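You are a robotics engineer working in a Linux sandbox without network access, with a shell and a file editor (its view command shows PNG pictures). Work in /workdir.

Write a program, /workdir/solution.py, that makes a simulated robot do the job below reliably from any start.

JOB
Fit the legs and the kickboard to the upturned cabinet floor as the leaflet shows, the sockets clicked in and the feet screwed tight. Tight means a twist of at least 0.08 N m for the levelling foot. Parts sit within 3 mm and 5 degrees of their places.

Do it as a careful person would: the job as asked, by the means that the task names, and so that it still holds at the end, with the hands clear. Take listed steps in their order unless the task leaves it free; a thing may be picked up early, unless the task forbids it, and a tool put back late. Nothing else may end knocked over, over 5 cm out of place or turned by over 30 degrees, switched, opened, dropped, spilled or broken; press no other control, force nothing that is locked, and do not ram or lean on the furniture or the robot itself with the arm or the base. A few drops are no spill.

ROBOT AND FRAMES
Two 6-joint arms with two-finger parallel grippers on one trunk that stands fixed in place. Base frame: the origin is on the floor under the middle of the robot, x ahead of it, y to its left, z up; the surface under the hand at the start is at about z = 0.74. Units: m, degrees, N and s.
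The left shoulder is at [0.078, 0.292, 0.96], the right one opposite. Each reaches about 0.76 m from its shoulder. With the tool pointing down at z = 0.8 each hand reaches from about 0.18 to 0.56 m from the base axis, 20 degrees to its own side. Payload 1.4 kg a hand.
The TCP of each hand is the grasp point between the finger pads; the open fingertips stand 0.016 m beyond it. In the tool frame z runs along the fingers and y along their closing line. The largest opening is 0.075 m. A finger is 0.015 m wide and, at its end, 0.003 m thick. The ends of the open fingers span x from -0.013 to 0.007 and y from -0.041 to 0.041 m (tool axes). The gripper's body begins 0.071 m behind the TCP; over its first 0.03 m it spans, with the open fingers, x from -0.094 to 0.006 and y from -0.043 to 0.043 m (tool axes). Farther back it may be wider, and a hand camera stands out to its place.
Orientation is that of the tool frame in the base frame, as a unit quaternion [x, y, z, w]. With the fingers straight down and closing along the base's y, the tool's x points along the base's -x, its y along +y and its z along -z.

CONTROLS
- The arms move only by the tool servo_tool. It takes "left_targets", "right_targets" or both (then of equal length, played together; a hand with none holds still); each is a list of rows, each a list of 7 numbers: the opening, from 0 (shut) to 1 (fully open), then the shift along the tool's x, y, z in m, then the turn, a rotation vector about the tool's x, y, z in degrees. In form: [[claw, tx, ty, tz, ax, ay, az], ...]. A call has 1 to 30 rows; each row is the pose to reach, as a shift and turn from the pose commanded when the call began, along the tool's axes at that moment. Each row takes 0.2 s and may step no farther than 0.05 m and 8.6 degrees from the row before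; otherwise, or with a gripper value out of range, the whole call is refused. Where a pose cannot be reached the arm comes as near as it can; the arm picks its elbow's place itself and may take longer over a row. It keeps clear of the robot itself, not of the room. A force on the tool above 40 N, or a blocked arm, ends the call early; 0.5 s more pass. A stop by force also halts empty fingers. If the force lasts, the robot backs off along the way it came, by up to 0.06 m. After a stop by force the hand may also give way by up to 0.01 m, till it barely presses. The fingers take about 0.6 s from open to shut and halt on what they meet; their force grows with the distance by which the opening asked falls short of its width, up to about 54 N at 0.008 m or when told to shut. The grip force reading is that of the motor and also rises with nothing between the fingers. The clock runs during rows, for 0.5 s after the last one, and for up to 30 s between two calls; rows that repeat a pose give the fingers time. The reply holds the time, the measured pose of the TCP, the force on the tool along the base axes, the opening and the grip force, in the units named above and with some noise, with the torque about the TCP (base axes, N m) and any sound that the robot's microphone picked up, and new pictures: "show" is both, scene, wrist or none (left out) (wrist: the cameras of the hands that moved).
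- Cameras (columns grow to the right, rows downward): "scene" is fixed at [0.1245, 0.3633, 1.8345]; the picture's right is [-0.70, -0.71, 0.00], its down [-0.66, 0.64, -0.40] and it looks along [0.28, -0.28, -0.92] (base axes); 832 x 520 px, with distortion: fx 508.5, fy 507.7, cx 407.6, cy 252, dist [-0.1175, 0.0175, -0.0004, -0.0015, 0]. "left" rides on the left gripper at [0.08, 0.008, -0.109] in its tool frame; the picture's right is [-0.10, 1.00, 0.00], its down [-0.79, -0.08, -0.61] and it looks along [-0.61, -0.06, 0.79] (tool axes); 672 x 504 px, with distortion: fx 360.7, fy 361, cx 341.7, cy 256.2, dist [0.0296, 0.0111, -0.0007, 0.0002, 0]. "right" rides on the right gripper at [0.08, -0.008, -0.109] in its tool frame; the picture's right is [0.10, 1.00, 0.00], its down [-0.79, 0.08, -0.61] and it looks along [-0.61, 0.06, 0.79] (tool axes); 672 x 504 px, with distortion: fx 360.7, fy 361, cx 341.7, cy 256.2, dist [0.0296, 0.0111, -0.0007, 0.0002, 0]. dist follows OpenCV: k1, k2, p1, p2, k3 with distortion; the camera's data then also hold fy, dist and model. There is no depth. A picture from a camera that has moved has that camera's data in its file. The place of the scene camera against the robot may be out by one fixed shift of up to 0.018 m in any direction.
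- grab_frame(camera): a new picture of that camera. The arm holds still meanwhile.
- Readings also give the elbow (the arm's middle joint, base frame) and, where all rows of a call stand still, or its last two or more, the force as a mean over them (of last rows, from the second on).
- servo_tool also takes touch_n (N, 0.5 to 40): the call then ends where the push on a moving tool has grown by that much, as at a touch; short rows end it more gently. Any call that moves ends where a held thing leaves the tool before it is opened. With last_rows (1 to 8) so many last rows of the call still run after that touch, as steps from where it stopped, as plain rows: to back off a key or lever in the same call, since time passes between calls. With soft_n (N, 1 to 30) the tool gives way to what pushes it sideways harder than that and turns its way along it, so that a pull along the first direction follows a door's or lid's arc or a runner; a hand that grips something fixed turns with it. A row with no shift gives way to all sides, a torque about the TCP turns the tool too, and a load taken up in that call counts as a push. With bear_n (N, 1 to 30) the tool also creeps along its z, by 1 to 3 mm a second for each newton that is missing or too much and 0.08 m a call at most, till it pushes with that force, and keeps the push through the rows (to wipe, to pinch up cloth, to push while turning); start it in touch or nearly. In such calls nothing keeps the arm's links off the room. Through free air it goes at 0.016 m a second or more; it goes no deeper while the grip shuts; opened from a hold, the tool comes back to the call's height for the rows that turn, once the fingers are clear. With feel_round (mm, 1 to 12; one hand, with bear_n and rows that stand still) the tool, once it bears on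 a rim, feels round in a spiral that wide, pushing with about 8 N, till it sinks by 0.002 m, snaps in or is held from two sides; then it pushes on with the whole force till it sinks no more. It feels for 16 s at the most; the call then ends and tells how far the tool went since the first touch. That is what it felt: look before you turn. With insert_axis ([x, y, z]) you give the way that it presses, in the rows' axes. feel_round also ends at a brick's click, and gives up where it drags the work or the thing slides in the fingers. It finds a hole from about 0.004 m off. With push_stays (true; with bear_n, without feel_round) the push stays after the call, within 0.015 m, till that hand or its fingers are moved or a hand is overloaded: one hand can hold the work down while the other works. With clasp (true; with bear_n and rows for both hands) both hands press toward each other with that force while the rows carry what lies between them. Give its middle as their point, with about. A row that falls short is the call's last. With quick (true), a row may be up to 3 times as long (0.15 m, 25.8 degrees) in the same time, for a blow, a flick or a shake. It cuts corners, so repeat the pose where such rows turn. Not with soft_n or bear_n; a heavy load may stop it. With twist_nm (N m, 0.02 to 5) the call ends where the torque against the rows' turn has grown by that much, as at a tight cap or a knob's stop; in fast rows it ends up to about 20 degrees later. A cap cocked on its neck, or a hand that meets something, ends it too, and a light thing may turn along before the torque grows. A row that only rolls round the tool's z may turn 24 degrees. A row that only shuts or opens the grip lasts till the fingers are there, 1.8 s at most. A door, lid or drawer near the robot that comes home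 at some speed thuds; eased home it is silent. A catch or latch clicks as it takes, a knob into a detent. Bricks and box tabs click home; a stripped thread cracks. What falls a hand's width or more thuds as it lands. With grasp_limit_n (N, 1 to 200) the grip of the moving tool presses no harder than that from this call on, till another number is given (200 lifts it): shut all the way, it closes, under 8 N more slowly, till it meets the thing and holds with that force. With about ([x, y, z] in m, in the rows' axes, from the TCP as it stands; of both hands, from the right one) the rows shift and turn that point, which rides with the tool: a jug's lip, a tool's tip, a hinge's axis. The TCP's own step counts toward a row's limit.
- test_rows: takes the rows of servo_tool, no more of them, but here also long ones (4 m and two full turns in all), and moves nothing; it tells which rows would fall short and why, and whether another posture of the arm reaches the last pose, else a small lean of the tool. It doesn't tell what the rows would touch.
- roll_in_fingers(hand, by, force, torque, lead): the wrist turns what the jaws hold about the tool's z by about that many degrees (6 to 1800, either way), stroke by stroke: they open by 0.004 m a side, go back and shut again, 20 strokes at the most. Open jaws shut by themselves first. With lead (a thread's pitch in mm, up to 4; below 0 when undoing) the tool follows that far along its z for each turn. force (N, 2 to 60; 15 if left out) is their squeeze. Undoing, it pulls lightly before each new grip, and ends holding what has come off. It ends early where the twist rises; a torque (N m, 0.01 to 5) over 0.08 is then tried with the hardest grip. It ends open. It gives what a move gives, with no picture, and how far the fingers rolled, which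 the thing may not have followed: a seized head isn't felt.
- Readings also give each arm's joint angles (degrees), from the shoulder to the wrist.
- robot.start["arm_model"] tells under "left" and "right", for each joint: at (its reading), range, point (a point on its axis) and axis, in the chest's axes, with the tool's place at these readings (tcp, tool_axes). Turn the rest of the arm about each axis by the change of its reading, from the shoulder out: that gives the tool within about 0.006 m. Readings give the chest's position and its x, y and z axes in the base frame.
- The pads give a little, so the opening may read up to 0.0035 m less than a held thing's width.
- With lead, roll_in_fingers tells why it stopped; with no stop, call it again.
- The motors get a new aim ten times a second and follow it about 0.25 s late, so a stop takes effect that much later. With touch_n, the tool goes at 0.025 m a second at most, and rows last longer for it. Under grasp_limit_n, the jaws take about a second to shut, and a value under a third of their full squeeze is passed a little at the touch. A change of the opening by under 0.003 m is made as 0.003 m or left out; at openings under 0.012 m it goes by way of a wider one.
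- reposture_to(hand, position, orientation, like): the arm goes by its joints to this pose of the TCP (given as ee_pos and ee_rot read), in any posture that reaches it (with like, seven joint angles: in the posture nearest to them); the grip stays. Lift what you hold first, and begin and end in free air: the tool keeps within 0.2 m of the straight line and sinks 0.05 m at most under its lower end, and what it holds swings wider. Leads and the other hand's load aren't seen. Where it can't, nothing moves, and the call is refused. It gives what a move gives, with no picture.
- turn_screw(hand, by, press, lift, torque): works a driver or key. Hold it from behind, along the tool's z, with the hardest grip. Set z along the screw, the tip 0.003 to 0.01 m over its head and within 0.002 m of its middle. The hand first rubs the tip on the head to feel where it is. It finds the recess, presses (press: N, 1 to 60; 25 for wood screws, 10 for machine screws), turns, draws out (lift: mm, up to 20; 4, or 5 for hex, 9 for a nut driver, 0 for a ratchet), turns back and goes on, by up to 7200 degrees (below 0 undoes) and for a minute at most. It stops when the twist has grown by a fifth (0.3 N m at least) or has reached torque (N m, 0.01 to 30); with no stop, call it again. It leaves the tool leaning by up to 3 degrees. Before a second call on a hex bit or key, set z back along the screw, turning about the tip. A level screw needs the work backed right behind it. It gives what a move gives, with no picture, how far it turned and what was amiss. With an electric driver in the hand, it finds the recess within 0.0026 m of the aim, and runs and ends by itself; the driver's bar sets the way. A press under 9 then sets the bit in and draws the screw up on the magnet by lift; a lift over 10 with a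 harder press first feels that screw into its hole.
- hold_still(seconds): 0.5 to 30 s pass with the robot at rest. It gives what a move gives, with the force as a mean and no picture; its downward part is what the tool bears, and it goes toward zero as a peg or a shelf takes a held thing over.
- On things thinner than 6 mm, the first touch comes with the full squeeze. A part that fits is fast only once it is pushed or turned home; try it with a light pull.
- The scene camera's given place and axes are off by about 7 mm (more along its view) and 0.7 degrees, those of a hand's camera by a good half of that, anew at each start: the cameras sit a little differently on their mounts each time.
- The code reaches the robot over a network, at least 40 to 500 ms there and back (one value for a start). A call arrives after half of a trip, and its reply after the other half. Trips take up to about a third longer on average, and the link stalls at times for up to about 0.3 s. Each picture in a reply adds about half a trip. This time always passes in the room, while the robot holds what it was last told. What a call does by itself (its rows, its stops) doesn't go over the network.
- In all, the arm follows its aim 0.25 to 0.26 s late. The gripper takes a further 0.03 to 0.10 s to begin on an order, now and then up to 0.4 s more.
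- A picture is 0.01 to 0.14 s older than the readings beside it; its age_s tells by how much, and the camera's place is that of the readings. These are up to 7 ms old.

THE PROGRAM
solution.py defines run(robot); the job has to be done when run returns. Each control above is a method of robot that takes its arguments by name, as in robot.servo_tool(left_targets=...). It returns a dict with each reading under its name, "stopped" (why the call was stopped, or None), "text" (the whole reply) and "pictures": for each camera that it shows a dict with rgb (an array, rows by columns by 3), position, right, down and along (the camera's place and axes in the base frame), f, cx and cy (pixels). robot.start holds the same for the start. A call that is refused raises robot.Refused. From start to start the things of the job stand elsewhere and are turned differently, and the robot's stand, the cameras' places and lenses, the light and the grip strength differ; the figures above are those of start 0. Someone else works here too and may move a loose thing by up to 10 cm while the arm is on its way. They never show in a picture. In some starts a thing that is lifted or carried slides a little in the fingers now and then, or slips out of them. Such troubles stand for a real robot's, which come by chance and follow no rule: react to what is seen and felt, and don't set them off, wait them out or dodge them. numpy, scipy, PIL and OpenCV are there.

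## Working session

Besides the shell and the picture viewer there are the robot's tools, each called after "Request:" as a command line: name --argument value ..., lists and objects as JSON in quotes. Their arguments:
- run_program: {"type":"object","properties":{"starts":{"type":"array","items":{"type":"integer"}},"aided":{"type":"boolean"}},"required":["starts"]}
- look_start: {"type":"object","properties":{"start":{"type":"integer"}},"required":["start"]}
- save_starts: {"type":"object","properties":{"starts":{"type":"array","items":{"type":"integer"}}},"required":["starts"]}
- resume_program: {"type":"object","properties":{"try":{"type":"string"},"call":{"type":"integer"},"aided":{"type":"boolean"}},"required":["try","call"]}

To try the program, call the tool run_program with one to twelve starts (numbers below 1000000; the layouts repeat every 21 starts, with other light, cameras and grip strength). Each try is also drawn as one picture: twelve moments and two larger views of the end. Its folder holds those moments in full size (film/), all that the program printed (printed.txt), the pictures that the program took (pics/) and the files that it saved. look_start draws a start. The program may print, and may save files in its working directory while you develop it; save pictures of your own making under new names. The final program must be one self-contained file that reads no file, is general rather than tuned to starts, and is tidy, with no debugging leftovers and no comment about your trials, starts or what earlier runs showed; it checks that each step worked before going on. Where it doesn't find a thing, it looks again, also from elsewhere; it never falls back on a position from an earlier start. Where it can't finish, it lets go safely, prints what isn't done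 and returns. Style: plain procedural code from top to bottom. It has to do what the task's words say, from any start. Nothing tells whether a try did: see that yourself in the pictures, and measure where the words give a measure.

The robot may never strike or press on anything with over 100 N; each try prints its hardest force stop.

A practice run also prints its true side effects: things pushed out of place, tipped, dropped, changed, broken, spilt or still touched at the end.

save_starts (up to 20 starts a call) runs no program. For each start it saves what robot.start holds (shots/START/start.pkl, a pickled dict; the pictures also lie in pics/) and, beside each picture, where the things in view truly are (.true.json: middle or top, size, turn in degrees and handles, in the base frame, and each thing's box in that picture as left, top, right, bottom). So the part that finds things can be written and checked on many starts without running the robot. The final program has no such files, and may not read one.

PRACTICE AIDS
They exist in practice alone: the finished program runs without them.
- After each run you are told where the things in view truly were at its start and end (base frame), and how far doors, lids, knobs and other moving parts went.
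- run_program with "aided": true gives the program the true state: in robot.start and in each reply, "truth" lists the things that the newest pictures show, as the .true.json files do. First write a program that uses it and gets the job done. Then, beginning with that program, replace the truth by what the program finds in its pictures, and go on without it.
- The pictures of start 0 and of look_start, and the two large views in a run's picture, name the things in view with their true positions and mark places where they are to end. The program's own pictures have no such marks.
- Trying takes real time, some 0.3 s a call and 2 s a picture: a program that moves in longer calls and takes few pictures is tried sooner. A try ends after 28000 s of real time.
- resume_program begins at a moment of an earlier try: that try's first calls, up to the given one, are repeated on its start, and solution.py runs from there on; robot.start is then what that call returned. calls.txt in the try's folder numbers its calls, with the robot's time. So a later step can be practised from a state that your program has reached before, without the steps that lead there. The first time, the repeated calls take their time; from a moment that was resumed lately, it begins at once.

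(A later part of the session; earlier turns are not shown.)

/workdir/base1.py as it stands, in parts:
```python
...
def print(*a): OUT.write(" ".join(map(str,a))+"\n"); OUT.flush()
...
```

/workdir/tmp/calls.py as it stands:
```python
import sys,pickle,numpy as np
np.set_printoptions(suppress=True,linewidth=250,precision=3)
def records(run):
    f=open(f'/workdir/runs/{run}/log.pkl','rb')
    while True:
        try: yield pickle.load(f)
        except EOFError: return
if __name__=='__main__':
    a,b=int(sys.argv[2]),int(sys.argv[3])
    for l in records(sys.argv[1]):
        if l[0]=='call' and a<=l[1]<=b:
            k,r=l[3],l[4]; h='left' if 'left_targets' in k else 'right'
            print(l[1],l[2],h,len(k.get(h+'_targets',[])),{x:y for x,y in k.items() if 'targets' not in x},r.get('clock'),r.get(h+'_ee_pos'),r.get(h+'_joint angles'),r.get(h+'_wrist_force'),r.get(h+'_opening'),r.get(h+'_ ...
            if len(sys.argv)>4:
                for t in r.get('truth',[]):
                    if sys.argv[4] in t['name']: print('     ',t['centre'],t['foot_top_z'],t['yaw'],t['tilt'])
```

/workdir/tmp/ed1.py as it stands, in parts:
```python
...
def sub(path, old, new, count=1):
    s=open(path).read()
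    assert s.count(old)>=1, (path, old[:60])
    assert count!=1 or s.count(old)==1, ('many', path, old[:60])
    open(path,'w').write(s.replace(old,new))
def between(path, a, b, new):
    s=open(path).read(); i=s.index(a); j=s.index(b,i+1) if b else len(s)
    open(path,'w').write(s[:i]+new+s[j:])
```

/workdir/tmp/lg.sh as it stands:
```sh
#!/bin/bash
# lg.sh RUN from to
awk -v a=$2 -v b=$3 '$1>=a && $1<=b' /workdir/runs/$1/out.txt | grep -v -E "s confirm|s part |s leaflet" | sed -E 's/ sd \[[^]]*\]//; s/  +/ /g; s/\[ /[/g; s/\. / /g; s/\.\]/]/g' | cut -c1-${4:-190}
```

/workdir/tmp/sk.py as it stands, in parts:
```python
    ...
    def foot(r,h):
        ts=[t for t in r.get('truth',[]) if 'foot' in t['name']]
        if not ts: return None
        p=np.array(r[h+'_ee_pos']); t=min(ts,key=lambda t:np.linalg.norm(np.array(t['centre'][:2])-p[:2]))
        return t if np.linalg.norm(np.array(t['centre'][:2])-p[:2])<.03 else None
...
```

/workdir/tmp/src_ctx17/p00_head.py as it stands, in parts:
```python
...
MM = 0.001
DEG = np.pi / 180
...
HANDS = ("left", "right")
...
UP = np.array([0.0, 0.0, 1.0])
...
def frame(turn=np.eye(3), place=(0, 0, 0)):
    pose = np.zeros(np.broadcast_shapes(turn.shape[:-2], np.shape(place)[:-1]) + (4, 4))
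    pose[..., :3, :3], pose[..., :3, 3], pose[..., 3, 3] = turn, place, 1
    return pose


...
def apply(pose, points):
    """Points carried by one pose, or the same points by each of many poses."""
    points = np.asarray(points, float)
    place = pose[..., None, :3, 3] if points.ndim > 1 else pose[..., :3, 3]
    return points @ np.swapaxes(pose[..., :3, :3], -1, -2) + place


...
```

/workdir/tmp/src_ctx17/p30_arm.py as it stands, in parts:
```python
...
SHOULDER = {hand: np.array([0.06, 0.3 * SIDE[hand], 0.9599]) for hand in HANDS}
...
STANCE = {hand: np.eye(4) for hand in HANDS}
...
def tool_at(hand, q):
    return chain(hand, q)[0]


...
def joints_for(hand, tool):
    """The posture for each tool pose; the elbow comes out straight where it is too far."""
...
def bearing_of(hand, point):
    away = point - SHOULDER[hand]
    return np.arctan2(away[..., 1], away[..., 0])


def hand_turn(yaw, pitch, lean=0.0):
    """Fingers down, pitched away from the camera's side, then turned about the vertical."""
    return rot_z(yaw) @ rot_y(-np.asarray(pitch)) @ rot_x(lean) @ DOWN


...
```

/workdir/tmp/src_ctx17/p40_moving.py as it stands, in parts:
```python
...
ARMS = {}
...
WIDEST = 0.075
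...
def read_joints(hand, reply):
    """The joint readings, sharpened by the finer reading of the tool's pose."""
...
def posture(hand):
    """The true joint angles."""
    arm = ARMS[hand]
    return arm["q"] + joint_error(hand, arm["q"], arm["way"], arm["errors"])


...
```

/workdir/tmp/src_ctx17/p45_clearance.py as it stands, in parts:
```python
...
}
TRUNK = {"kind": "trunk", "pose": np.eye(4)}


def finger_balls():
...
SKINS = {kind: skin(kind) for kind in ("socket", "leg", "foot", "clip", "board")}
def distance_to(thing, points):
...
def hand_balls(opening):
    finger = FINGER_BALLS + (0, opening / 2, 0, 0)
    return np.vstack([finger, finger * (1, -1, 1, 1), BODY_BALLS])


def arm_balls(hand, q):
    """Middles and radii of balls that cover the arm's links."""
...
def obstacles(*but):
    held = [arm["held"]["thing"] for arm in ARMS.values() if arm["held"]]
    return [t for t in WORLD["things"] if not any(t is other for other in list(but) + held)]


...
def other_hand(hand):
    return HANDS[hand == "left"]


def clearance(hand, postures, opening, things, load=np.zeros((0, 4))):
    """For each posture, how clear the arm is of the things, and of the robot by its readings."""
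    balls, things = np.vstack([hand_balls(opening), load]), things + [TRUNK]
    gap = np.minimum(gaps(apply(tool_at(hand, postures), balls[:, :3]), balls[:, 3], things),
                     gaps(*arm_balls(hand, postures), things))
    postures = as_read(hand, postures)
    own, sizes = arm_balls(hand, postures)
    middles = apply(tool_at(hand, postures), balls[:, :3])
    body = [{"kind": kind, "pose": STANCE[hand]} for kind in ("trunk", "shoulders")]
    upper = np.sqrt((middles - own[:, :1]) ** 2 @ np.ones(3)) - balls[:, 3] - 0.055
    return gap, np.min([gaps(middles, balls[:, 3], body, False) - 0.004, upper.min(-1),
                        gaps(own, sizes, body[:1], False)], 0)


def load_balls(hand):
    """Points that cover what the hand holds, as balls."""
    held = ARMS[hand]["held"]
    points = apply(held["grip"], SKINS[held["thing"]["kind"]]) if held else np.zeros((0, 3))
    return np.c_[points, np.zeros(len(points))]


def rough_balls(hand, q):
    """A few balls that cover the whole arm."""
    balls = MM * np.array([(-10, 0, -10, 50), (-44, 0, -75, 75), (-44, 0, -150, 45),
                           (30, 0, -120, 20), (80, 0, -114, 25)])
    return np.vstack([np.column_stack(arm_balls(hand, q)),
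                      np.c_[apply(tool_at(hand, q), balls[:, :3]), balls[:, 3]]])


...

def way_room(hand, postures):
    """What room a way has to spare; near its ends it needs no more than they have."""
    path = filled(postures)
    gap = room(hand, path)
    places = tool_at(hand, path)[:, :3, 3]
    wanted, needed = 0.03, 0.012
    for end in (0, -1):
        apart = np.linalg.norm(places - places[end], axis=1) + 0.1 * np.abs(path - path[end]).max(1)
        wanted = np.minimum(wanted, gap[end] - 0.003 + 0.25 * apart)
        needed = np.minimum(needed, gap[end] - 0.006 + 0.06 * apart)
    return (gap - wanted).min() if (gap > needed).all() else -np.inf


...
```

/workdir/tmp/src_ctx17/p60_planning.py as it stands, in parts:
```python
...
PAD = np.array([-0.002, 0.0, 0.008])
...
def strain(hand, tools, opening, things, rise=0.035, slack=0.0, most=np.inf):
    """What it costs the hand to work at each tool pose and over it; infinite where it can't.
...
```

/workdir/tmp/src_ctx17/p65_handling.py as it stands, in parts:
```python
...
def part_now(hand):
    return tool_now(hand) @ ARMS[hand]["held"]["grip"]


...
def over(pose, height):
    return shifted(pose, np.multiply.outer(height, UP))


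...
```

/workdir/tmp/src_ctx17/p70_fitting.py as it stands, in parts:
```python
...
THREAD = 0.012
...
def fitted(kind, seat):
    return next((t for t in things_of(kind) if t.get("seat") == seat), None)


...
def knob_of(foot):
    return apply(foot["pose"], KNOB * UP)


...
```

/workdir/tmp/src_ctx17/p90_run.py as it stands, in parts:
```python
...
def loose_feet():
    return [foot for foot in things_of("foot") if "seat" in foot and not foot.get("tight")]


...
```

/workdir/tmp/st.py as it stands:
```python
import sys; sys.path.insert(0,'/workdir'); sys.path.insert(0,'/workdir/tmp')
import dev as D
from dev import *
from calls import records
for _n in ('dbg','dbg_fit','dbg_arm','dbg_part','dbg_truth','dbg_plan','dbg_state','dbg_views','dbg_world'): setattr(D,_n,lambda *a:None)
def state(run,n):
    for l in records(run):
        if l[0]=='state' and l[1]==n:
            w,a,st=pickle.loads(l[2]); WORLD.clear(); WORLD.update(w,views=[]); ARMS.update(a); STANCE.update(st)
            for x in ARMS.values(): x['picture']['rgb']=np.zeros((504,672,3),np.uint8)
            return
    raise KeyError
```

```bash
cd /workdir/tmp; export OMP_NUM_THREADS=1 OPENBLAS_NUM_THREADS=1; cat > m4.py <<'E'
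from st import *
import re
def parts(h,q):
    q=q[None]; balls=hand_balls(0.046); own,sizes=arm_balls(h,q); mid=apply(tool_at(h,q),balls[:,:3])
    out=[]
    for kind in ('trunk','shoulders'):
        b={'kind':kind,'pose':STANCE[h]}
        d=distance_to(b,mid)[0]-balls[:,3]; k=d.argmin(); out.append('%s hand %.0f %s'%(kind,d[k]/MM,(balls[k]/MM).round().astype(int).tolist()))
        d=distance_to(b,own)[0]-sizes; k=d.argmin()
        if kind=='trunk': out.append('arm %.0f #%d %s'%(d[k]/MM,k,(own[0,k]/MM).round().astype(int).tolist()))
    up=np.linalg.norm(mid-own[:,:1],axis=-1)-balls[:,3]-0.055; out.append('upper %.0f'%(up.min()/MM))
    return ' | '.join(out)
for run in sys.argv[1:]:
    t=open('../runs/%s/out.txt'%run).read()
    state(run,int(re.search(r'(?m)^(\d+) \S+ STATE step',t)[1])); n=0
    for l in records(run):
        if l[0]=='call':
            r=l[4]
            for k,v in r.items():
                if 'out of reach' in k and "robot's body" in v:
                    h=k.split()[0]; q=read_joints(h,r); n+=1
                    if n<4 or n%9==0: print(run,l[1],h,(q/DEG).round(),(tool_at(h,q)[:3,3]/MM).round(),parts(h,q))
E
python3 m4.py 048_start84 045_start74 045_start79 048_start85; grep -l "meet the robot's body" ../runs/*/out.txt
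```

```text
048_start84 231 left [63. 39. 96. 39. 96. 46.] [236. -63. 796.] trunk hand 21 [-4, -34, -58, 11] | arm 79 #1 [141, 134, 1168] | shoulders hand 176 [-8, -32, -82, 14] | upper 205
048_start84 233 left [63. 39. 96. 39. 96. 46.] [235. -63. 796.] trunk hand 19 [-4, -34, -58, 11] | arm 78 #1 [140, 134, 1168] | shoulders hand 176 [-8, -32, -82, 14] | upper 205
048_start84 235 left [63. 39. 96. 39. 96. 46.] [235. -63. 796.] trunk hand 19 [-4, -34, -58, 11] | arm 78 #1 [140, 134, 1168] | shoulders hand 175 [-8, -32, -82, 14] | upper 205
048_start84 262 left [63. 39. 96. 39. 95. 44.] [234. -63. 796.] trunk hand 18 [-4, -34, -58, 11] | arm 78 #1 [140, 135, 1168] | shoulders hand 176 [-8, -32, -82, 14] | upper 202
048_start84 294 left [62. 40. 95. 39. 95. 44.] [235. -64. 796.] trunk hand 20 [-4, -34, -58, 11] | arm 79 #1 [142, 133, 1166] | shoulders hand 176 [-8, -32, -82, 14] | upper 201
048_start84 327 left [63. 40. 95. 39. 94. 42.] [234. -63. 795.] trunk hand 18 [-4, -34, -58, 11] | arm 78 #1 [142, 132, 1166] | shoulders hand 175 [-8, -32, -82, 14] | upper 198
048_start84 428 left [63. 38. 97. 39. 98. 61.] [233. -63. 793.] trunk hand 22 [78, 6, -118, 12] | arm 78 #1 [139, 136, 1169] | shoulders hand 154 [88, -6, -137, 18] | upper 230
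048_start84 457 left [62. 39. 97. 40. 97. 60.] [233. -62. 793.] trunk hand 23 [78, 6, -118, 12] | arm 79 #1 [141, 135, 1168] | shoulders hand 155 [88, -6, -137, 18] | upper 228
048_start84 494 left [63. 39. 96. 40. 98. 61.] [235. -64. 794.] trunk hand 23 [78, 6, -118, 12] | arm 79 #1 [140, 135, 1168] | shoulders hand 153 [88, -6, -137, 18] | upper 231
048_start84 528 left [63. 39. 97. 39. 98. 61.] [233. -64. 793.] trunk hand 22 [78, 6, -118, 12] | arm 78 #1 [139, 135, 1169] | shoulders hand 153 [88, -6, -137, 18] | upper 230
045_start74 384 left [57. 41. 94. 40. 98. 53.] [268. -45. 783.] trunk hand 17 [78, -6, -118, 12] | arm 95 #1 [163, 136, 1160] | shoulders hand 183 [88, -6, -137, 18] | upper 219
045_start79 432 left [ 71.  62.  50.  53. 105.  42.] [ 250. -197.  808.] trunk hand 20 [78, -6, -118, 12] | arm 40 #1 [142, 62, 1086] | shoulders hand 79 [88, -6, -137, 18] | upper 257
048_start85 383 left [62. 63. 56. 59. 90. 66.] [ 253. -150.  776.] trunk hand 19 [78, 6, -118, 12] | arm 76 #1 [175, 75, 1081] | shoulders hand 83 [88, -6, -137, 18] | upper 272
../runs/011_start0/out.txt
../runs/031_start0/out.txt
../runs/031_start9/out.txt
../runs/032_start1/out.txt
../runs/032_start2/out.txt
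../runs/034_start11/out.txt
../runs/045_start74/out.txt
../runs/045_start79/out.txt
../runs/048_start84/out.txt
../runs/048_start85/out.txt
```

```bash
cd /workdir/tmp; export OMP_NUM_THREADS=1 OPENBLAS_NUM_THREADS=1; cat s1.py; cat > m5.py <<'E'
from st import *
import re
for run in sys.argv[1:]:
    t=open('../runs/%s/out.txt'%run).read()
    for m in re.finditer(r'(?m)^(\d+) \S+ STATE step\n\d+ \S+ STROKE (.*)',t):
        state(run,int(m[1])); foot=loose_feet()[0]
        things=obstacles(foot,fitted('leg',foot['seat'])); top=knob_of(foot)-THREAD*UP
        if min(np.linalg.norm((top-SHOULDER[h])[:2]) for h in HANDS)<0.47: continue
        print(run,m[1],m[2],'seat',foot['seat'],(top/MM).round(),[round(np.linalg.norm((top-SHOULDER[h])[:2])/MM) for h in HANDS])
        for hand in HANDS:
            out=[]
            for pitch in np.arange(0,42,4)*DEG:
                turns=hand_turn(bearing_of(hand,top)+np.arange(78,-79,-6)*DEG,pitch); tools=frame(turns,top)@frame(place=-PAD)
                c=strain(hand,tools,WIDEST,things,0.012,most=0.4); ok=c<0.5
                if ok.any():
                    j=joints_for(hand,tools)[ok,2]/DEG; out.append('p%.0f n%d/%d J%.0f-%.0f'%(pitch/DEG,ok.sum(),(j>34).sum(),j.min(),j.max()))
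            print('    ',hand[0],' '.join(out))
E
python3 m5.py 048_start86 048_start87 048_start91 048_start97 045_start67 045_start69 2>&1 | cut -c1-230
```

```text
import re,glob,sys,numpy as np
from calls import records
rows=[]
for d in sorted(sum([glob.glob('/workdir/runs/'+p) for p in sys.argv[1:]],[])):
    run=d.split('/')[-1]; t=open(d+'/out.txt').read()
    C={l[1]:l for l in records(run) if l[0]=='call'}
    for seg in t.split(' STATE')[1:]:
        m=re.search(r'(?m)^(\d+) \S+ STROKE (\w+) (\d+) (\S+)',seg)
        if not m: continue
        h=m[2]; ns=[int(x) for x in re.findall(r'(?m)^(\d+) \S+ turned ',seg)]
        if not ns: continue
        cs=[C[n] for n in range(ns[0]-2,ns[-1]+1)]
        J=np.array([c[4][h+'_joint angles'] for c in cs if h+'_joint angles' in c[4]]); F=np.array([c[4][h+'_wrist_force'] for c in cs if 'twist_nm' in c[3]])
        E=np.array([[float(x) for x in e.split()[:3]] for e in re.findall(r'turned .*? err \[(.*?)\]',seg)])
        ln=re.search(r'lean \[(.*?)\]',seg); ln=np.hypot(*map(float,ln[1].split())) if ln else -1
        rows.append((J[:,3].min(),'%s %s %s n%s p%s J3 %.0f-%.0f J4max %.0f F %.0f err %.0f lean %.1f strokes %d'%(run,m[1],h[0],m[3],m[4],J[:,3].min(),J[:,3].max(),J[:,4].max(),np.linalg.norm(F,axis=1).max(),np.linalg.norm(E,axis=1).max(),ln,seg.count(' shut '))))
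rows.sort(); print(len(rows))
for r in rows[:45]: print(r[1])
print('..'); 
for r in rows[45::8]: print(r[1])
048_start86 439 left 27 12 seat 3 [483.  50. 881.] [491, 549]
     l p8 n23/12 J33-37 p12 n27/27 J42-48 p16 n27/27 J44-59 p20 n27/27 J47-68 p24 n27/27 J49-76 p28 n27/27 J50-83 p32 n27/27 J52-90 p36 n27/27 J53-96 p40 n27/27 J54-102
     r p24 n13/11 J32-45 p28 n17/17 J35-57 p32 n19/19 J38-67 p36 n21/21 J37-75 p40 n21/21 J44-82
048_start86 499 left 27 12 seat 3 [480.  42. 880.] [493, 542]
     l p8 n21/6 J31-36 p12 n27/27 J41-48 p16 n27/27 J44-59 p20 n27/27 J46-68 p24 n27/27 J48-76 p28 n27/27 J50-83 p32 n27/27 J51-90 p36 n27/27 J52-96 p40 n27/27 J53-102
     r p20 n7/3 J31-35 p24 n15/15 J35-50 p28 n19/19 J35-61 p32 n21/21 J36-70 p36 n23/21 J31-78 p40 n23/23 J38-85
048_start86 551 left 25 16 seat 3 [488.  34. 881.] [504, 543]
     l p12 n19/15 J33-38 p16 n25/25 J35-52 p20 n25/25 J40-62 p24 n27/27 J38-71 p28 n27/27 J40-78 p32 n27/27 J42-85 p36 n27/27 J44-92 p40 n27/27 J45-98
     r p20 n3/0 J32-32 p24 n15/13 J33-49 p28 n19/17 J33-60 p32 n21/19 J33-69 p36 n21/21 J42-77 p40 n23/23 J36-84
048_start86 602 left 25 16 seat 3 [484.  30. 881.] [503, 537]
     l p12 n19/19 J34-39 p16 n25/25 J36-53 p20 n25/25 J41-63 p24 n27/27 J39-71 p28 n27/27 J41-79 p32 n27/27 J43-86 p36 n27/27 J45-92 p40 n27/27 J46-98
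     r p20 n11/9 J31-39 p24 n17/17 J34-53 p28 n19/19 J39-63 p32 n21/21 J40-72 p36 n23/23 J36-79 p40 n23/23 J42-86
048_start86 648 left 25 16 seat 3 [483.  30. 881.] [502, 537]
     l p12 n21/21 J34-40 p16 n25/25 J37-53 p20 n27/27 J37-63 p24 n27/27 J40-72 p28 n27/27 J42-79 p32 n27/27 J44-86 p36 n27/27 J46-93 p40 n27/27 J47-99
     r p20 n11/9 J32-39 p24 n17/17 J35-53 p28 n20/19 J31-63 p32 n21/21 J40-72 p36 n23/23 J36-80 p40 n23/23 J42-86
048_start86 696 left 25 16 seat 3 [484.  30. 881.] [503, 537]
     l p12 n21/19 J33-39 p16 n25/25 J37-53 p20 n26/26 J37-63 p24 n27/27 J39-71 p28 n27/27 J42-79 p32 n27/27 J44-86 p36 n27/27 J45-92 p40 n27/27 J46-98
     r p20 n11/9 J32-39 p24 n17/17 J35-53 p28 n20/19 J31-63 p32 n21/21 J40-72 p36 n23/23 J36-80 p40 n23/23 J42-86
048_start86 808 left 22 16 seat 3 [487.  31. 881.] [505, 540]
     l p12 n19/15 J32-37 p16 n22/22 J38-52 p20 n24/24 J40-62 p24 n26/26 J38-71 p28 n26/26 J41-78 p32 n27/27 J42-85 p36 n27/27 J44-92 p40 n27/27 J45-98
     r p20 n5/2 J31-36 p24 n17/15 J31-51 p28 n19/19 J37-62 p32 n21/21 J37-71 p36 n23/21 J33-78 p40 n23/23 J40-85
048_start86 920 left 23 16 seat 3 [486.  31. 881.] [504, 540]
     l p12 n19/17 J33-38 p16 n23/23 J36-52 p20 n24/24 J41-62 p24 n26/26 J39-71 p28 n26/26 J41-79 p32 n27/27 J43-86 p36 n27/27 J44-92 p40 n27/27 J45-98
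     r p20 n5/2 J31-36 p24 n17/15 J31-51 p28 n19/19 J37-62 p32 n21/21 J38-71 p36 n23/21 J33-78 p40 n23/23 J40-85
048_start86 1027 left 22 16 seat 3 [487.  29. 881.] [505, 539]
     l p12 n17/13 J32-36 p16 n22/22 J37-51 p20 n24/24 J39-62 p24 n26/26 J37-70 p28 n26/26 J40-78 p32 n27/27 J41-85 p36 n27/27 J43-91 p40 n27/27 J44-97
     r p20 n5/3 J32-37 p24 n17/15 J32-52 p28 n19/19 J37-62 p32 n21/21 J38-71 p36 n23/22 J34-79 p40 n23/23 J40-86
048_start86 1134 left 22 16 seat 3 [487.  31. 881.] [505, 541]
     l p12 n15/11 J32-37 p16 n22/22 J38-51 p20 n24/24 J40-62 p24 n26/26 J38-71 p28 n22/22 J40-78 p32 n24/24 J42-85 p36 n26/26 J44-92 p40 n27/27 J45-98
     r p20 n3/1 J32-35 p24 n15/15 J36-51 p28 n19/19 J36-61 p32 n21/21 J36-70 p36 n23/21 J32-78 p40 n23/23 J39-85
048_start86 1247 left 27 40 seat 3 [486.  30. 881.] [505, 539]
     l p12 n15/11 J32-37 p16 n18/18 J38-51 p20 n19/19 J40-61 p24 n22/22 J38-70 p28 n22/22 J41-78 p32 n24/24 J42-85 p36 n26/26 J44-92 p40 n27/27 J45-98
     r p20 n5/3 J32-37 p24 n17/15 J32-52 p28 n19/19 J37-62 p32 n21/21 J38-71 p36 n23/22 J34-79 p40 n23/23 J40-86
048_start87 587 right 27 12 seat 3 [477. -38. 881.] [537, 493]
     l p20 n13/11 J31-41 p24 n17/17 J37-54 p28 n21/19 J34-64 p32 n23/21 J31-73 p36 n23/23 J39-80 p40 n23/23 J44-87
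     r p12 n27/27 J40-47 p16 n27/27 J43-58 p20 n27/27 J45-67 p24 n27/27 J47-75 p28 n27/27 J49-82 p32 n27/27 J50-89 p36 n27/27 J52-95 p40 n27/27 J53-101
048_start91 491 right 23 24 seat 3 [514. -45. 881.] [570, 521]
     l p28 n11/9 J33-44 p32 n15/15 J36-57 p36 n17/17 J40-66 p40 n19/19 J39-74
     r p16 n13/11 J32-39 p20 n21/19 J31-52 p24 n23/23 J34-63 p28 n25/23 J32-71 p32 n25/25 J37-79 p36 n25/25 J41-86 p40 n25/25 J44-92
048_start97 511 right 21 24 seat 3 [496.  -7. 881.] [533, 526]
     l p20 n15/13 J32-44 p24 n19/19 J35-57 p28 n21/21 J38-66 p32 n23/23 J36-74 p36 n23/23 J42-82 p40 n25/23 J33-88
     r p16 n7/0 J32-34 p20 n19/17 J31-50 p24 n21/21 J36-61 p28 n23/23 J37-70 p32 n25/23 J32-77 p36 n25/25 J37-84 p40 n25/25 J40-91
045_start67 400 right 21 28 seat 0 [511. -11. 881.] [548, 535]
     l p24 n13/13 J34-46 p28 n17/17 J37-58 p32 n19/19 J40-68 p36 n21/21 J38-76 p40 n22/21 J33-83
     r p20 n12/11 J31-41 p24 n17/17 J37-54 p28 n21/19 J33-64 p32 n23/21 J31-73 p36 n23/23 J38-80 p40 n23/23 J44-87
045_start69 452 right 23 24 seat 3 [493.  -9. 881.] [532, 522]
     l p20 n15/15 J35-46 p24 n19/19 J38-58 p28 n21/21 J40-67 p32 n23/23 J38-75 p36 n24/23 J31-83 p40 n25/25 J35-89
     r p16 n11/9 J33-37 p20 n19/19 J36-52 p24 n23/21 J33-62 p28 n23/23 J40-71 p32 n25/25 J36-79 p36 n25/25 J40-86 p40 n25/25 J43-92
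```

```bash
cd /workdir/tmp; export OMP_NUM_THREADS=1 OPENBLAS_NUM_THREADS=1; bash lg.sh 048_start86 439 462 230 | grep -v "fit m\|confirm" | head -40; cat > m6.py <<'E'
from st import *
run=sys.argv[1]; state(run,int(sys.argv[2])); h=sys.argv[3]
print('errors',(ARMS[h]['errors'][:6]/DEG).round(1),'drag',(ARMS[h]['drag'].T/DEG).round(1))
for l in records(run):
    if l[0]=='call' and int(sys.argv[2])<l[1]<=int(sys.argv[4]):
        r=l[4]
        if h+'_joint angles' in r: print(l[1],l[2],len(l[3].get(h+'_targets',[])),np.delete(r[h+'_joint angles'],2),r[h+'_wrist_force'],r[h+'_ee_pos'],r['stopped'])
E
python3 m6.py 048_start86 439 left 460 | cut -c1-200
```

```text
439 952s fit floor holes 0.83 263 d [0.6 1 -1.8 0.3 -0.1 0 ] at [482.9 50.1 754.2] -80.6 0.3
439 952s seated? foot [1.7 -3.2 15 -0.9 -0.7 0 ] -179.82
439 952s STATE step
439 952s STROKE left 27 12
441 958s resync l [0.4 -0.4 0.4 0.8 1 0.5] [0 -0 0 -0.1 -0.1 -0 ]
442 964s foot height 14.01
443 964s resync l [0.2 2 -1.2 1.6 -0.5 -0.7] [-0.1 0 -0.2 0.1 0.1 0.1]
445 972s foot height 13.62
446 974s shut l tcp [493.9 38.4 903.2] lag [-0.1 0.8 0.2 0.8 0.4 0.5] F [-1.3 0.7 1.1] T [-0.05, 0.03, -0.01] o 54.1 15.7
448 979s ! servo_tool {'stopped': 'stopped in row 9 (left hand): the force on the tool passed its limit at 40 N (the readings are from after the stop); the commanded pose is now the measured one', 'stopped in row 9 (left hand)': '
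448 981s turned l tcp [494 17.7 892.3] err [1.8 -15.9 -9.2 -5 -0.4 32.9] lag [0 0 0 0 0 0] F [7.1 -4.5 2.4] T [-0.02, -0.08, -0.11] o 53.4 10.8
451 990s TROUBLE a foot isn't where it was
452 990s resync l [-0.4 2.4 0.4 2.1 1.2 -1.9] [0 -0.2 0.4 -0.3 -0 0 ]
454 997s resync r [-0.1 -0.1 0.3 1.9 -1.1 -1 ] [0 0 0 -0.1 0.1 0 ]
456 1001s resync r [-0.3 0.8 1.5 1.6 -1.4 0.6] [0.2 -0 -0 0 0.3 -0.1]
459 1009s resync r [0.4 0.1 1.3 -0.9 0.6 -1.3] [0 -0 -0 0 -0 0.1]
461 1012s resync r [-0.5 0.7 -0.7 1.7 0.7 -1.7] [0.1 0 0 -0.1 -0 0.1]
errors [-2.4  0.8  0.5  3.2 -0.3 -0.5] drag [[-0.  -0.  -0.5 -0.1 -0.1  0.1]
 [ 0.4  1.3  1.   1.1  0.9  0.7]]
440 servo_tool 0 [-33.6 -25.9  72.7  56.8  90.4   0.7] [0.2, 0.6, -0.6] [0.281, 0.4472, 1.3095] None
441 reposture_to 0 [-33.5 -25.9  72.7  56.7  90.3   0.7] [0.8, -1.3, -0.7] [0.2812, 0.447, 1.3095] None
442 servo_tool 26 [33.4 53.4 32.2 75.7 88.9  1.4] [-9.5, 6.0, -3.4] [0.4811, 0.0174, 0.9541] None
443 reposture_to 0 [33.3 53.4 32.  75.8 89.   1.5] [-2.9, 3.4, -1.0] [0.4819, 0.0182, 0.955] None
444 servo_tool 6 [33.6 54.3 42.3 67.7 89.8  1.1] [1.5, -1.0, 1.2] [0.482, 0.0177, 0.9026] None
445 servo_tool 21 [ 32.7  58.8  32.2  80.  101.6  78.3] [1.8, -1.6, 1.1] [0.4941, 0.0105, 0.9084] None
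446 servo_tool 9 [ 32.7  58.8  31.7  79.6 101.6  78.3] [6.3, -4.8, 5.8] [0.4971, 0.0097, 0.9107] None
447 servo_tool 15 [33.  62.9 23.9 75.9 83.8 -2.7] [4.4, -2.8, 7.1] [0.4921, 0.0004, 0.9119] None
448 servo_tool 16 [ 34.3  63.3  25.8  74.8  75.6 -41.4] [7.1, -4.5, 2.4] [0.4947, -0.0129, 0.9006] stopped in row 9 (left hand): the force on the tool passed its limit at 40 N (the readings are from a
449 servo_tool 4 [ 34.3  62.7  26.4  73.3  76.1 -39.6] [6.5, -4.6, 1.1] [0.4989, -0.0143, 0.9039] None
450 servo_tool 16 [33.1 53.8 39.2 71.5 97.4 43.5] [-8.9, 6.5, -3.2] [0.4863, 0.0115, 0.9205] None
451 servo_tool 11 [ 32.9  57.3  32.7  80.  101.1  80.9] [-3.1, 0.7, -0.5] [0.4934, 0.0071, 0.9194] None
452 reposture_to 0 [ 32.9  57.1  33.1  79.7 101.1  80.9] [-5.0, 4.2, -1.6] [0.4934, 0.0066, 0.92] None
453 servo_tool 25 [-32.  -25.9  73.4  56.3  90.6   0.9] [2.3, -0.9, 3.8] [0.2865, 0.4428, 1.3071] None
454 reposture_to 0 [-32.  -25.9  73.4  56.3  90.6   0.8] [1.5, -0.7, 5.4] [0.2865, 0.4429, 1.3072] None
455 servo_tool 0 [-32.  -25.9  73.5  56.2  90.6   0.8] [0.8, -1.1, 3.7] [0.2866, 0.443, 1.307] None
456 reposture_to 0 [-32.  -25.9  73.5  56.2  90.6   0.8] [2.3, -0.4, 5.6] [0.2866, 0.4431, 1.3069] None
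457 servo_tool 0 [-32.1 -26.   73.6  56.2  90.6   0.8] [1.1, -0.5, 4.1] [0.2866, 0.4432, 1.3067] None
458 servo_tool 0 [-32.1 -26.   73.6  56.2  90.6   0.8] [1.3, -0.9, 4.5] [0.2866, 0.4432, 1.3066] None
459 reposture_to 0 [-32.1 -26.   73.6  56.2  90.6   0.8] [0.7, -0.8, 4.8] [0.2866, 0.4432, 1.3066] None
460 servo_tool 0 [-32.1 -26.   73.6  56.2  90.6   0.8] [0.8, 0.3, 4.4] [0.2863, 0.4432, 1.3066] None
```

```bash
cd /workdir/tmp; export OMP_NUM_THREADS=1 OPENBLAS_NUM_THREADS=1; python3 s1.py '048*' '045*' '040*' | head -42 | cut -c1-130; cat > m5.py <<'E'
from st import *
import re
def ws(hand,top,things,rise,least):
    bearing = bearing_of(hand, top)
    best, most, p = [], 0,0
    for pitch in np.arange(0, 42, 4) * DEG:
        turns = hand_turn(bearing + np.arange(78, -79, -6) * DEG, pitch)
        tools=frame(turns, top) @ frame(place=-PAD)
        costs = strain(hand, tools, WIDEST, things, 0.012, most=0.4)
        labels, count = ndimage.label((costs < 0.5)&(joints_for(hand,over(tools,rise))[:,2]>least*DEG))
        for label in range(1, count + 1):
            worth = (1 - costs[labels == label]).sum() * np.exp(-pitch / (45 * DEG))
            if worth > most: best, most,p = turns[labels == label], worth,pitch
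    return most,'%s n%d p%.0f'%(hand[0],len(best),p/DEG)
for run in sys.argv[1:]:
    t=open('../runs/%s/out.txt'%run).read(); seen=set()
    for m in re.finditer(r'(?m)^(\d+) \S+ STATE step\n\d+ \S+ STROKE (.*)',t):
        state(run,int(m[1])); foot=loose_feet()[0]
        if foot['seat'] in seen: continue
        seen.add(foot['seat'])
        things=obstacles(foot,fitted('leg',foot['seat'])); top=knob_of(foot)-THREAD*UP
        d=min(np.linalg.norm((top-SHOULDER[h])[:2]) for h in HANDS)
        if d<0.44: continue
        print(run,m[1],m[2],round(d/MM),'|',' | '.join(max(ws(h,top,things,r,l) for h in HANDS)[1] for r,l in ((0.025,30),(0.025,36),(0.025,42),(0.03,36))))
E
python3 m5.py 048_start86 048_start87 048_start91 048_start97 045_start67 045_start69 048_start93 048_start96 048_start102 048_start85 2>&1 | cut -c1-230
```

```text
127
045_start69 452 r n23 p24 J3 20-62 J4max 88 F 14 err 8 lean 2.2 strokes 9
045_start67 400 r n21 p28 J3 20-61 J4max 82 F 14 err 10 lean 4.0 strokes 9
048_start97 511 r n21 p24 J3 21-59 J4max 83 F 14 err 8 lean 1.5 strokes 10
045_start76 606 r n21 p24 J3 22-58 J4max 84 F 14 err 8 lean 4.5 strokes 9
045_start70 448 r n21 p20 J3 24-54 J4max 81 F 14 err 7 lean 3.0 strokes 10
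048_start86 439 l n27 p12 J3 24-32 J4max 80 F 9 err 18 lean -1.0 strokes 1
048_start91 491 r n23 p24 J3 25-64 J4max 81 F 14 err 4 lean 3.4 strokes 9
040_start49 362 r n21 p20 J3 28-52 J4max 79 F 14 err 10 lean -1.0 strokes 10
048_start87 587 r n27 p12 J3 29-46 J4max 86 F 15 err 4 lean 2.2 strokes 7
040_start45 446 r n27 p16 J3 36-57 J4max 84 F 14 err 5 lean -1.0 strokes 7
040_start44 348 l n27 p12 J3 36-48 J4max 80 F 13 err 7 lean -1.0 strokes 7
045_start73 511 l n27 p4 J3 38-56 J4max 80 F 14 err 2 lean 1.7 strokes 7
048_start104 485 l n27 p8 J3 38-47 J4max 81 F 14 err 4 lean 0.9 strokes 7
045_start80 465 l n27 p12 J3 38-54 J4max 82 F 15 err 5 lean 1.4 strokes 7
048_start86 1247 l n27 p40 J3 40-99 J4max 79 F 14 err 11 lean 4.9 strokes 7
048_start91 597 l n27 p4 J3 40-58 J4max 79 F 13 err 4 lean 1.4 strokes 7
045_start70 560 l n27 p4 J3 41-58 J4max 80 F 13 err 4 lean 2.4 strokes 7
040_start62 488 l n27 p8 J3 41-51 J4max 77 F 12 err 9 lean -1.0 strokes 8
040_start49 464 l n27 p4 J3 41-58 J4max 79 F 11 err 10 lean -1.0 strokes 7
045_start68 614 r n27 p0 J3 44-66 J4max 77 F 14 err 3 lean 1.9 strokes 7
040_start62 570 r n27 p8 J3 44-53 J4max 76 F 13 err 7 lean -1.0 strokes 8
048_start85 584 r n27 p8 J3 44-56 J4max 81 F 13 err 4 lean 4.3 strokes 7
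040_start43 394 r n27 p8 J3 45-53 J4max 80 F 13 err 9 lean -1.0 strokes 8
048_start102 470 l n27 p8 J3 46-58 J4max 76 F 14 err 6 lean 4.0 strokes 8
048_start104 575 r n27 p8 J3 46-58 J4max 75 F 12 err 6 lean 1.4 strokes 8
040_start60 425 l n27 p8 J3 46-54 J4max 76 F 13 err 8 lean -1.0 strokes 8
045_start80 566 r n27 p0 J3 46-67 J4max 79 F 12 err 3 lean 2.3 strokes 7
048_start97 624 l n27 p0 J3 48-69 J4max 83 F 13 err 3 lean 4.0 strokes 8
045_start76 723 l n27 p0 J3 49-71 J4max 82 F 13 err 2 lean 3.0 strokes 7
048_start93 411 l n27 p0 J3 49-69 J4max 79 F 13 err 3 lean 3.6 strokes 8
040_start51 336 l n27 p0 J3 49-68 J4max 78 F 13 err 9 lean -1.0 strokes 8
048_start103 381 r n27 p8 J3 50-59 J4max 77 F 13 err 4 lean 1.7 strokes 8
048_start103 475 l n27 p0 J3 51-71 J4max 78 F 12 err 4 lean 1.3 strokes 7
040_start45 545 l n27 p0 J3 51-70 J4max 78 F 13 err 9 lean -1.0 strokes 8
045_start67 507 l n27 p4 J3 52-64 J4max 73 F 13 err 3 lean 4.5 strokes 8
045_start67 607 r n27 p0 J3 52-70 J4max 80 F 11 err 4 lean 4.3 strokes 8
048_start87 492 l n27 p0 J3 52-72 J4max 77 F 13 err 4 lean 3.1 strokes 8
045_start71 425 r n27 p0 J3 55-73 J4max 76 F 11 err 4 lean 2.1 strokes 7
045_start78 613 l n27 p0 J3 56-73 J4max 76 F 11 err 3 lean 1.8 strokes 7
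045_start76 809 r n27 p0 J3 57-74 J4max 77 F 11 err 5 lean 3.7 strokes 8
048_start97 720 r n27 p0 J3 58-74 J4max 77 F 11 err 5 lean 2.3 strokes 7
048_start86 439 left 27 12 491 | l n27 p12 | l n25 p16 | l n25 p20 | l n25 p16
048_start87 587 right 27 12 493 | r n27 p16 | r n23 p16 | r n23 p20 | r n23 p16
048_start91 491 right 23 24 521 | r n23 p28 | r n19 p24 | r n17 p24 | r n21 p28
048_start91 597 left 27 4 463 | l n27 p4 | l n27 p8 | l n27 p8 | l n27 p8
048_start97 511 right 21 24 526 | r n19 p24 | r n17 p24 | r n19 p28 | r n17 p24
045_start67 400 right 21 28 535 | r n19 p28 | r n17 p28 | r n19 p32 | r n17 p28
045_start67 507 left 27 4 447 | l n27 p4 | l n27 p4 | l n27 p4 | l n27 p4
045_start69 452 right 23 24 522 | r n19 p24 | r n19 p24 | r n19 p28 | r n21 p28
048_start102 470 left 27 8 473 | l n27 p8 | l n27 p8 | l n27 p12 | l n27 p8
048_start85 584 right 27 8 474 | r n27 p8 | r n27 p8 | r n27 p12 | r n27 p8
```

```bash
cd /workdir/tmp; export OMP_NUM_THREADS=1 OPENBLAS_NUM_THREADS=1; grep -n "TROUBLE\|PLAN\|heard\|left the\|WORLD" ../runs/048_start95/out.txt | cut -c1-260 | sed -n 1,70p | grep -v "'snap'" | tail -42
```

```text
616:485 1143s PLAN leg [340. 422. 787.] tilt 0 left seat 0 slant 10 pad [ 0.  0. 60.] [-24.  20. 123.  28.  91.   4.]
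644:507 1191s PLAN clip [ 246. -263.  748.] tilt 0 right seat 3 slant 0 pad [ 0.  0. 11.] [  9.  16. 145.  20.  89.   8.]
681:537 1256s PLAN foot [ 288. -403.  773.] tilt 0 right seat None slant 10 pad [ 0.  0. 52.] [-25.  10. 137.  24.  90.   1.] to [359. -50. 756.] tilt 0
690:545 1280s ! servo_tool {'stopped': 'stopped in row 9 (right hand): the held thing left the tool; the commanded pose is now the measured one', 'heard': 'thud, thud', 'stopped in row 9 (right hand)': 'the held thing left the tool; the commanded pose is now t
691:545 1284s TROUBLE the right arm was stopped: stopped in row 9 (right hand): the held thing left the tool; the commanded pose is now the measured one
692:546 1284s ! servo_tool {'heard': 'thud'}
989:585 1379s WORLD floor[331, -15, 748] block[428, -292, 762] board[506, 14, 805] stand[508, 14, 755] leaflet[725, -290, 872] foot[562, -306, 772] foot[369, -417, 770] clip[202, -355, 748] foot[202, -90, 772]
1305:615 1476s WORLD floor[331, -15, 748] block[428, -292, 762] board[506, 14, 805] stand[508, 14, 755] leaflet[725, -290, 872] foot[562, -306, 772] foot[369, -417, 770] clip[202, -355, 748] foot[202, -90, 772]
1900:647 1582s WORLD floor[331, -15, 748] block[428, -292, 762] board[506, 14, 805] stand[508, 14, 755] leaflet[725, -290, 872] foot[562, -306, 772] foot[369, -417, 770] clip[202, -355, 748] foot[202, -90, 772]
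1902:647 1582s PLAN clip [ 202. -355.  748.] tilt 0 right seat None slant 12 pad [ 0.  0. 12.] [-13.  21. 143.  29.  93. -16.] to [356.  20. 756.] tilt 0
1921:670 1660s PLAN clip [355.  18. 764.] tilt 0 left seat 2 slant 12 pad [ 0.  0. 13.] [44. 40. 98. 30. 89. -1.]
1957:701 1727s PLAN foot [ 562. -306.  772.] tilt 0 right seat 3 slant 10 pad [ 0.  0. 52.] [-1. 62. 51. 58. 90.  1.]
2043:790 1951s PLAN foot [ 369. -417.  770.] tilt 0 right seat 1 slant 10 pad [ 0.  0. 52.] [-21.  25. 117.  29.  92.  10.]
2139:878 2157s TROUBLE no hand can take a foot to its place
2354:920 2278s WORLD floor[332, -16, 748] block[428, -292, 762] board[507, 14, 803] stand[508, 14, 755] leaflet[725, -290, 872] foot[202, -91, 772]
2645:951 2379s WORLD floor[332, -16, 748] block[428, -292, 762] board[507, 14, 803] stand[508, 14, 755] leaflet[725, -290, 872] foot[202, -91, 772]
3220:987 2492s WORLD floor[332, -16, 748] block[428, -292, 762] board[507, 14, 803] stand[508, 14, 755] leaflet[725, -290, 872] foot[202, -91, 772]
3222:987 2492s TROUBLE no hand can take a foot to its place
3516:1032 2625s WORLD floor[332, -16, 748] block[428, -292, 762] board[506, 14, 804] stand[508, 14, 755] leaflet[725, -290, 872] foot[202, -90, 771]
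3841:1064 2729s WORLD floor[332, -16, 748] block[428, -292, 762] board[506, 14, 804] stand[508, 14, 755] leaflet[725, -290, 872] foot[202, -90, 771]
4480:1097 2836s WORLD floor[332, -16, 748] block[428, -292, 762] board[506, 14, 804] stand[508, 14, 755] leaflet[725, -290, 872] foot[202, -90, 771]
4482:1097 2836s TROUBLE no hand can take a foot to its place
4782:1142 2966s WORLD floor[332, -15, 748] block[428, -292, 762] board[507, 14, 803] stand[508, 14, 755] leaflet[725, -290, 872] foot[202, -90, 771]
5101:1172 3070s WORLD floor[332, -15, 748] block[428, -292, 762] board[507, 14, 803] stand[508, 14, 755] leaflet[725, -290, 872] foot[202, -90, 771]
5675:1203 3175s WORLD floor[332, -15, 748] block[428, -292, 762] board[507, 14, 803] stand[508, 14, 755] leaflet[725, -290, 872] foot[202, -90, 771]
5677:1203 3175s TROUBLE no hand can take a foot to its place
5931:1249 3310s WORLD floor[332, -15, 748] block[428, -292, 762] board[507, 14, 803] stand[508, 14, 755] leaflet[725, -290, 872] foot[201, -91, 774]
6253:1281 3412s WORLD floor[332, -15, 748] block[428, -292, 762] board[507, 14, 803] stand[508, 14, 755] leaflet[725, -290, 872] foot[201, -91, 774]
6867:1313 3520s WORLD floor[332, -15, 748] block[428, -292, 762] board[507, 14, 803] stand[508, 14, 755] leaflet[725, -290, 872] foot[201, -91, 774]
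6869:1313 3520s TROUBLE no hand can take a foot to its place
7200:1361 3664s WORLD floor[332, -15, 748] block[428, -292, 762] board[506, 15, 804] stand[508, 14, 755] leaflet[725, -290, 872] foot[202, -90, 772]
7497:1393 3769s WORLD floor[332, -15, 748] block[428, -292, 762] board[506, 15, 804] stand[508, 14, 755] leaflet[725, -290, 872] foot[202, -90, 772]
8102:1425 3875s WORLD floor[332, -15, 748] block[428, -292, 762] board[506, 15, 804] stand[508, 14, 755] leaflet[725, -290, 872] foot[202, -90, 772]
8104:1425 3875s TROUBLE no hand can take a foot to its place
8440:1472 4008s WORLD floor[332, -15, 748] block[428, -292, 762] board[507, 14, 803] stand[508, 14, 755] leaflet[725, -290, 872] foot[202, -91, 772]
8751:1504 4115s WORLD floor[332, -15, 748] block[428, -292, 762] board[507, 14, 803] stand[508, 14, 755] leaflet[725, -290, 872] foot[202, -91, 772]
9375:1534 4218s WORLD floor[332, -15, 748] block[428, -292, 762] board[507, 14, 803] stand[508, 14, 755] leaflet[725, -290, 872] foot[202, -91, 772]
9377:1534 4218s TROUBLE no hand can take a foot to its place
9619:1580 4349s WORLD floor[332, -16, 748] block[428, -292, 762] board[507, 15, 804] stand[508, 14, 755] leaflet[725, -290, 872] foot[202, -91, 772]
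9915:1607 4447s WORLD floor[332, -16, 748] block[428, -292, 762] board[507, 15, 804] stand[508, 14, 755] leaflet[725, -290, 872] foot[202, -91, 772]
10535:1636 4548s WORLD floor[332, -16, 748] block[428, -292, 762] board[507, 15, 804] stand[508, 14, 755] leaflet[725, -290, 872] foot[202, -91, 772]
10537:1636 4548s TROUBLE no hand can take a foot to its place
```

```bash
cd /workdir/tmp; cat > e.py <<'E'
from ed1 import *
C='../src/p45_clearance.py'; P='../src/p60_planning.py'; F='../src/p70_fitting.py'; B='../src/p80_board.py'; S='../src/p55_survey.py'; H='../src/p65_handling.py'; A='../src/p30_arm.py'
# arm against arm
between(C,'def rough_balls(hand, q):','def way_room(','''def rough_balls(hand, q, load):
    """Middles and radii of a few balls that cover the whole arm, and of those of its load."""
    balls = np.vstack([MM * np.array([(-10, 0, -10, 50), (-44, 0, -75, 75), (-44, 0, -150, 45),
                                      (30, 0, -120, 20), (80, 0, -114, 25)]), load])
    middles, radii = arm_balls(hand, q)
    return (np.concatenate([middles, apply(tool_at(hand, q), balls[:, :3])], -2),
            np.r_[radii, balls[:, 3]])


def room(hand, postures):
    """For each posture, how clear the arm and its load are of the things and the robot."""
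    postures, other, load = np.atleast_2d(postures), other_hand(hand), load_balls(hand)
    held = ARMS[other]["held"]
    things = obstacles() + ([dict(held["thing"], pose=part_now(other))] if held else [])
    gap = np.minimum(*clearance(hand, postures, ARMS[hand]["opening"], things, load))
    middles, radii = rough_balls(hand, postures, load)
    for middle, radius in zip(*rough_balls(other, posture(other), NO_LOAD)):
        apart = np.linalg.norm(middles - middle, axis=-1) - radii - radius
        gap = np.minimum(gap, apart.min(-1) - 0.03)
    return gap


''')
sub(C,'load=np.zeros((0, 4))','load=NO_LOAD')
sub(C,'''TRUNK = {"kind": "trunk", "pose": np.eye(4)}
''','''TRUNK = {"kind": "trunk", "pose": np.eye(4)}
NO_LOAD = np.zeros((0, 4))
''')
sub(C,'''    points = apply(held["grip"], SKINS[held["thing"]["kind"]]) if held else np.zeros((0, 3))
    return np.c_[points, np.zeros(len(points))]
''','''    if not held:
        return NO_LOAD
    points = apply(held["grip"], SKINS[held["thing"]["kind"]])
    return np.c_[points, np.zeros(len(points))]
''')
E
grep -n "rough_balls" ../src/* ../hooks.py; cat ed1.py; cat pl.py; sed -n 1,60p ../src/p50_calibration.py
```

```text
../src/p45_clearance.py:133:def rough_balls(hand, q):
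../src/p45_clearance.py:150:    for *middle, radius in rough_balls(other_hand(hand), posture(other_hand(hand))):
../src/p50_calibration.py:25:    balls = rough_balls(hand, posture(hand))
import re
def sub(path, old, new, count=1):
    s=open(path).read()
    assert s.count(old)>=1, (path, old[:60])
    assert count!=1 or s.count(old)==1, ('many', path, old[:60])
    open(path,'w').write(s.replace(old,new))
def between(path, a, b, new):
    s=open(path).read(); i=s.index(a); j=s.index(b,i+1) if b else len(s)
    open(path,'w').write(s[:i]+new+s[j:])
from w import *
for s in map(int,sys.argv[1:]):
    world(s); t0=time.time(); out=''; WORLD['slack']=0.
    for kind in STEPS:
        for k in range(12):
            seats=free_seats(kind); loose=[t for t in things_of(kind) if 'seat' not in t]
            if not seats or not loose: break
            try: p=next_move(kind,seats)
            except RuntimeError:
                out+=' !!%s%s'%(kind,[(middle_of(t)[:2]/MM).round().tolist() for t in loose])
                for t,x in zip(loose,seats): seat_it(t,x)
                break
            t=p['thing']; T=t['pose']@p['grip']; G=GRIPS[t['kind']]; c=G[1][np.abs(G[0]-p['grip']).sum((1,2)).argmin()]
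            out+=' %s%s%s/%.0f%s%s'%(t['kind'][0],p['hand'][0].upper(),p['seat'] if p['seat'] is not None else '_' if p['pose'][2,2]>.9 else '~',slant(T),'' if not c else '*%.0f'%(100*c),'' if not WORLD['slack'] else '(S%.1f)'%WORLD['slack'])
            if p['seat'] is None: t['pose']=p['pose']
            else: seat_it(t,p['seat'])
            if t['kind']=='board' and p['seat'] is None: out+=str((p['pose'][:2,3]/MM).round())+'%.0f'%(yaw_of(p['pose'])/DEG)
    print(s,'%.0fs'%(time.time()-t0),out,flush=True)
# ---------------------------------------------------------------- the floor, and calibration by it

FLOOR_TOP = TABLE + 0.016
SEATS = np.array([(-115, -75, 0), (115, -75, 0), (-115, 52, 0), (115, 52, 0)]) * MM
HOLES = np.array([seat + (x * MM, y * MM, 0) for seat in SEATS for x, y in PEGS])


def camera_at(hand, q, way, errors):
    tool = inverse(STANCE[hand]) @ tool_at(hand, q + joint_error(hand, q, way, errors))
    seat = frame(turn_of(errors[9:12]), errors[6:9]) @ ARMS[hand]["seat"]
    return stance_of(hand, errors) @ tool @ seat


def place_view(view):
    """Put a hand camera's view where the present calibration has it."""
    hand, errors = view["hand"], ARMS[view["hand"]]["errors"]
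    view["pose"] = camera_at(hand, view["q"], view["way"], errors)
    view["tool"] = tool_at(hand, view["q"] + joint_error(hand, view["q"], view["way"], errors))
    view["own"] = hand_things(view["tool"], view["opening"]) + view["beside"]
    return view


def arm_things(hand):
    """Shapes that cover an arm in the other hand's pictures."""
    balls = rough_balls(hand, posture(hand))
    return hand_things(tool_now(hand), ARMS[hand]["opening"]) + [
        {"kind": "link", "pose": frame(place=ball[:3])} for ball in np.delete(balls, 7, 0)]


def hand_view(hand, reply=None):
    """The view in a reply, or a new one."""
    pictures = reply["pictures"] if reply else {}
    if hand not in pictures:
        pictures = WORLD["robot"].grab_frame(camera=hand)["pictures"]
    arm = ARMS[hand]
    view = make_view(pictures[hand], None, WORLD["white"][hand])
    q = joints_for(hand, STANCE[hand] @ picture_pose(pictures[hand]) @ inverse(arm["seat"]))
    return place_view(dict(view, hand=hand, q=q, way=arm["way"], opening=arm["opening"],
                           beside=arm_things(other_hand(hand))))


def view_from(hand, q):
    """The view that a posture would give, without a new picture."""
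    view = make_view(ARMS[hand]["picture"], None, WORLD["white"][hand])
    return place_view(dict(view, hand=hand, q=as_read(hand, q), way=0.0,
                           opening=ARMS[hand]["opening"], beside=arm_things(other_hand(hand))))


def floor_things(pose):
    return [{"kind": "floor", "pose": pose}] + [
        {"kind": "holes", "pose": pose @ frame(place=seat)} for seat in SEATS]


def dark_dots(view, height, radius):
    """Pixels of the dark dots that could be round holes of that radius at that height."""
    grey = cv2.GaussianBlur(colours_of(view).mean(2), (0, 0), 0.7)
    size = 2 * int(radius * view["f"][0] / (view["pose"][2, 3] - height) * 1.6) + 7
    ground = cv2.morphologyEx(grey, cv2.MORPH_CLOSE,
                              cv2.getStructuringElement(cv2.MORPH_ELLIPSE, (size, size)))
    _, _, stats, middles = cv2.connectedComponentsWithStats((grey < 0.72 * ground).astype(np.uint8))
```

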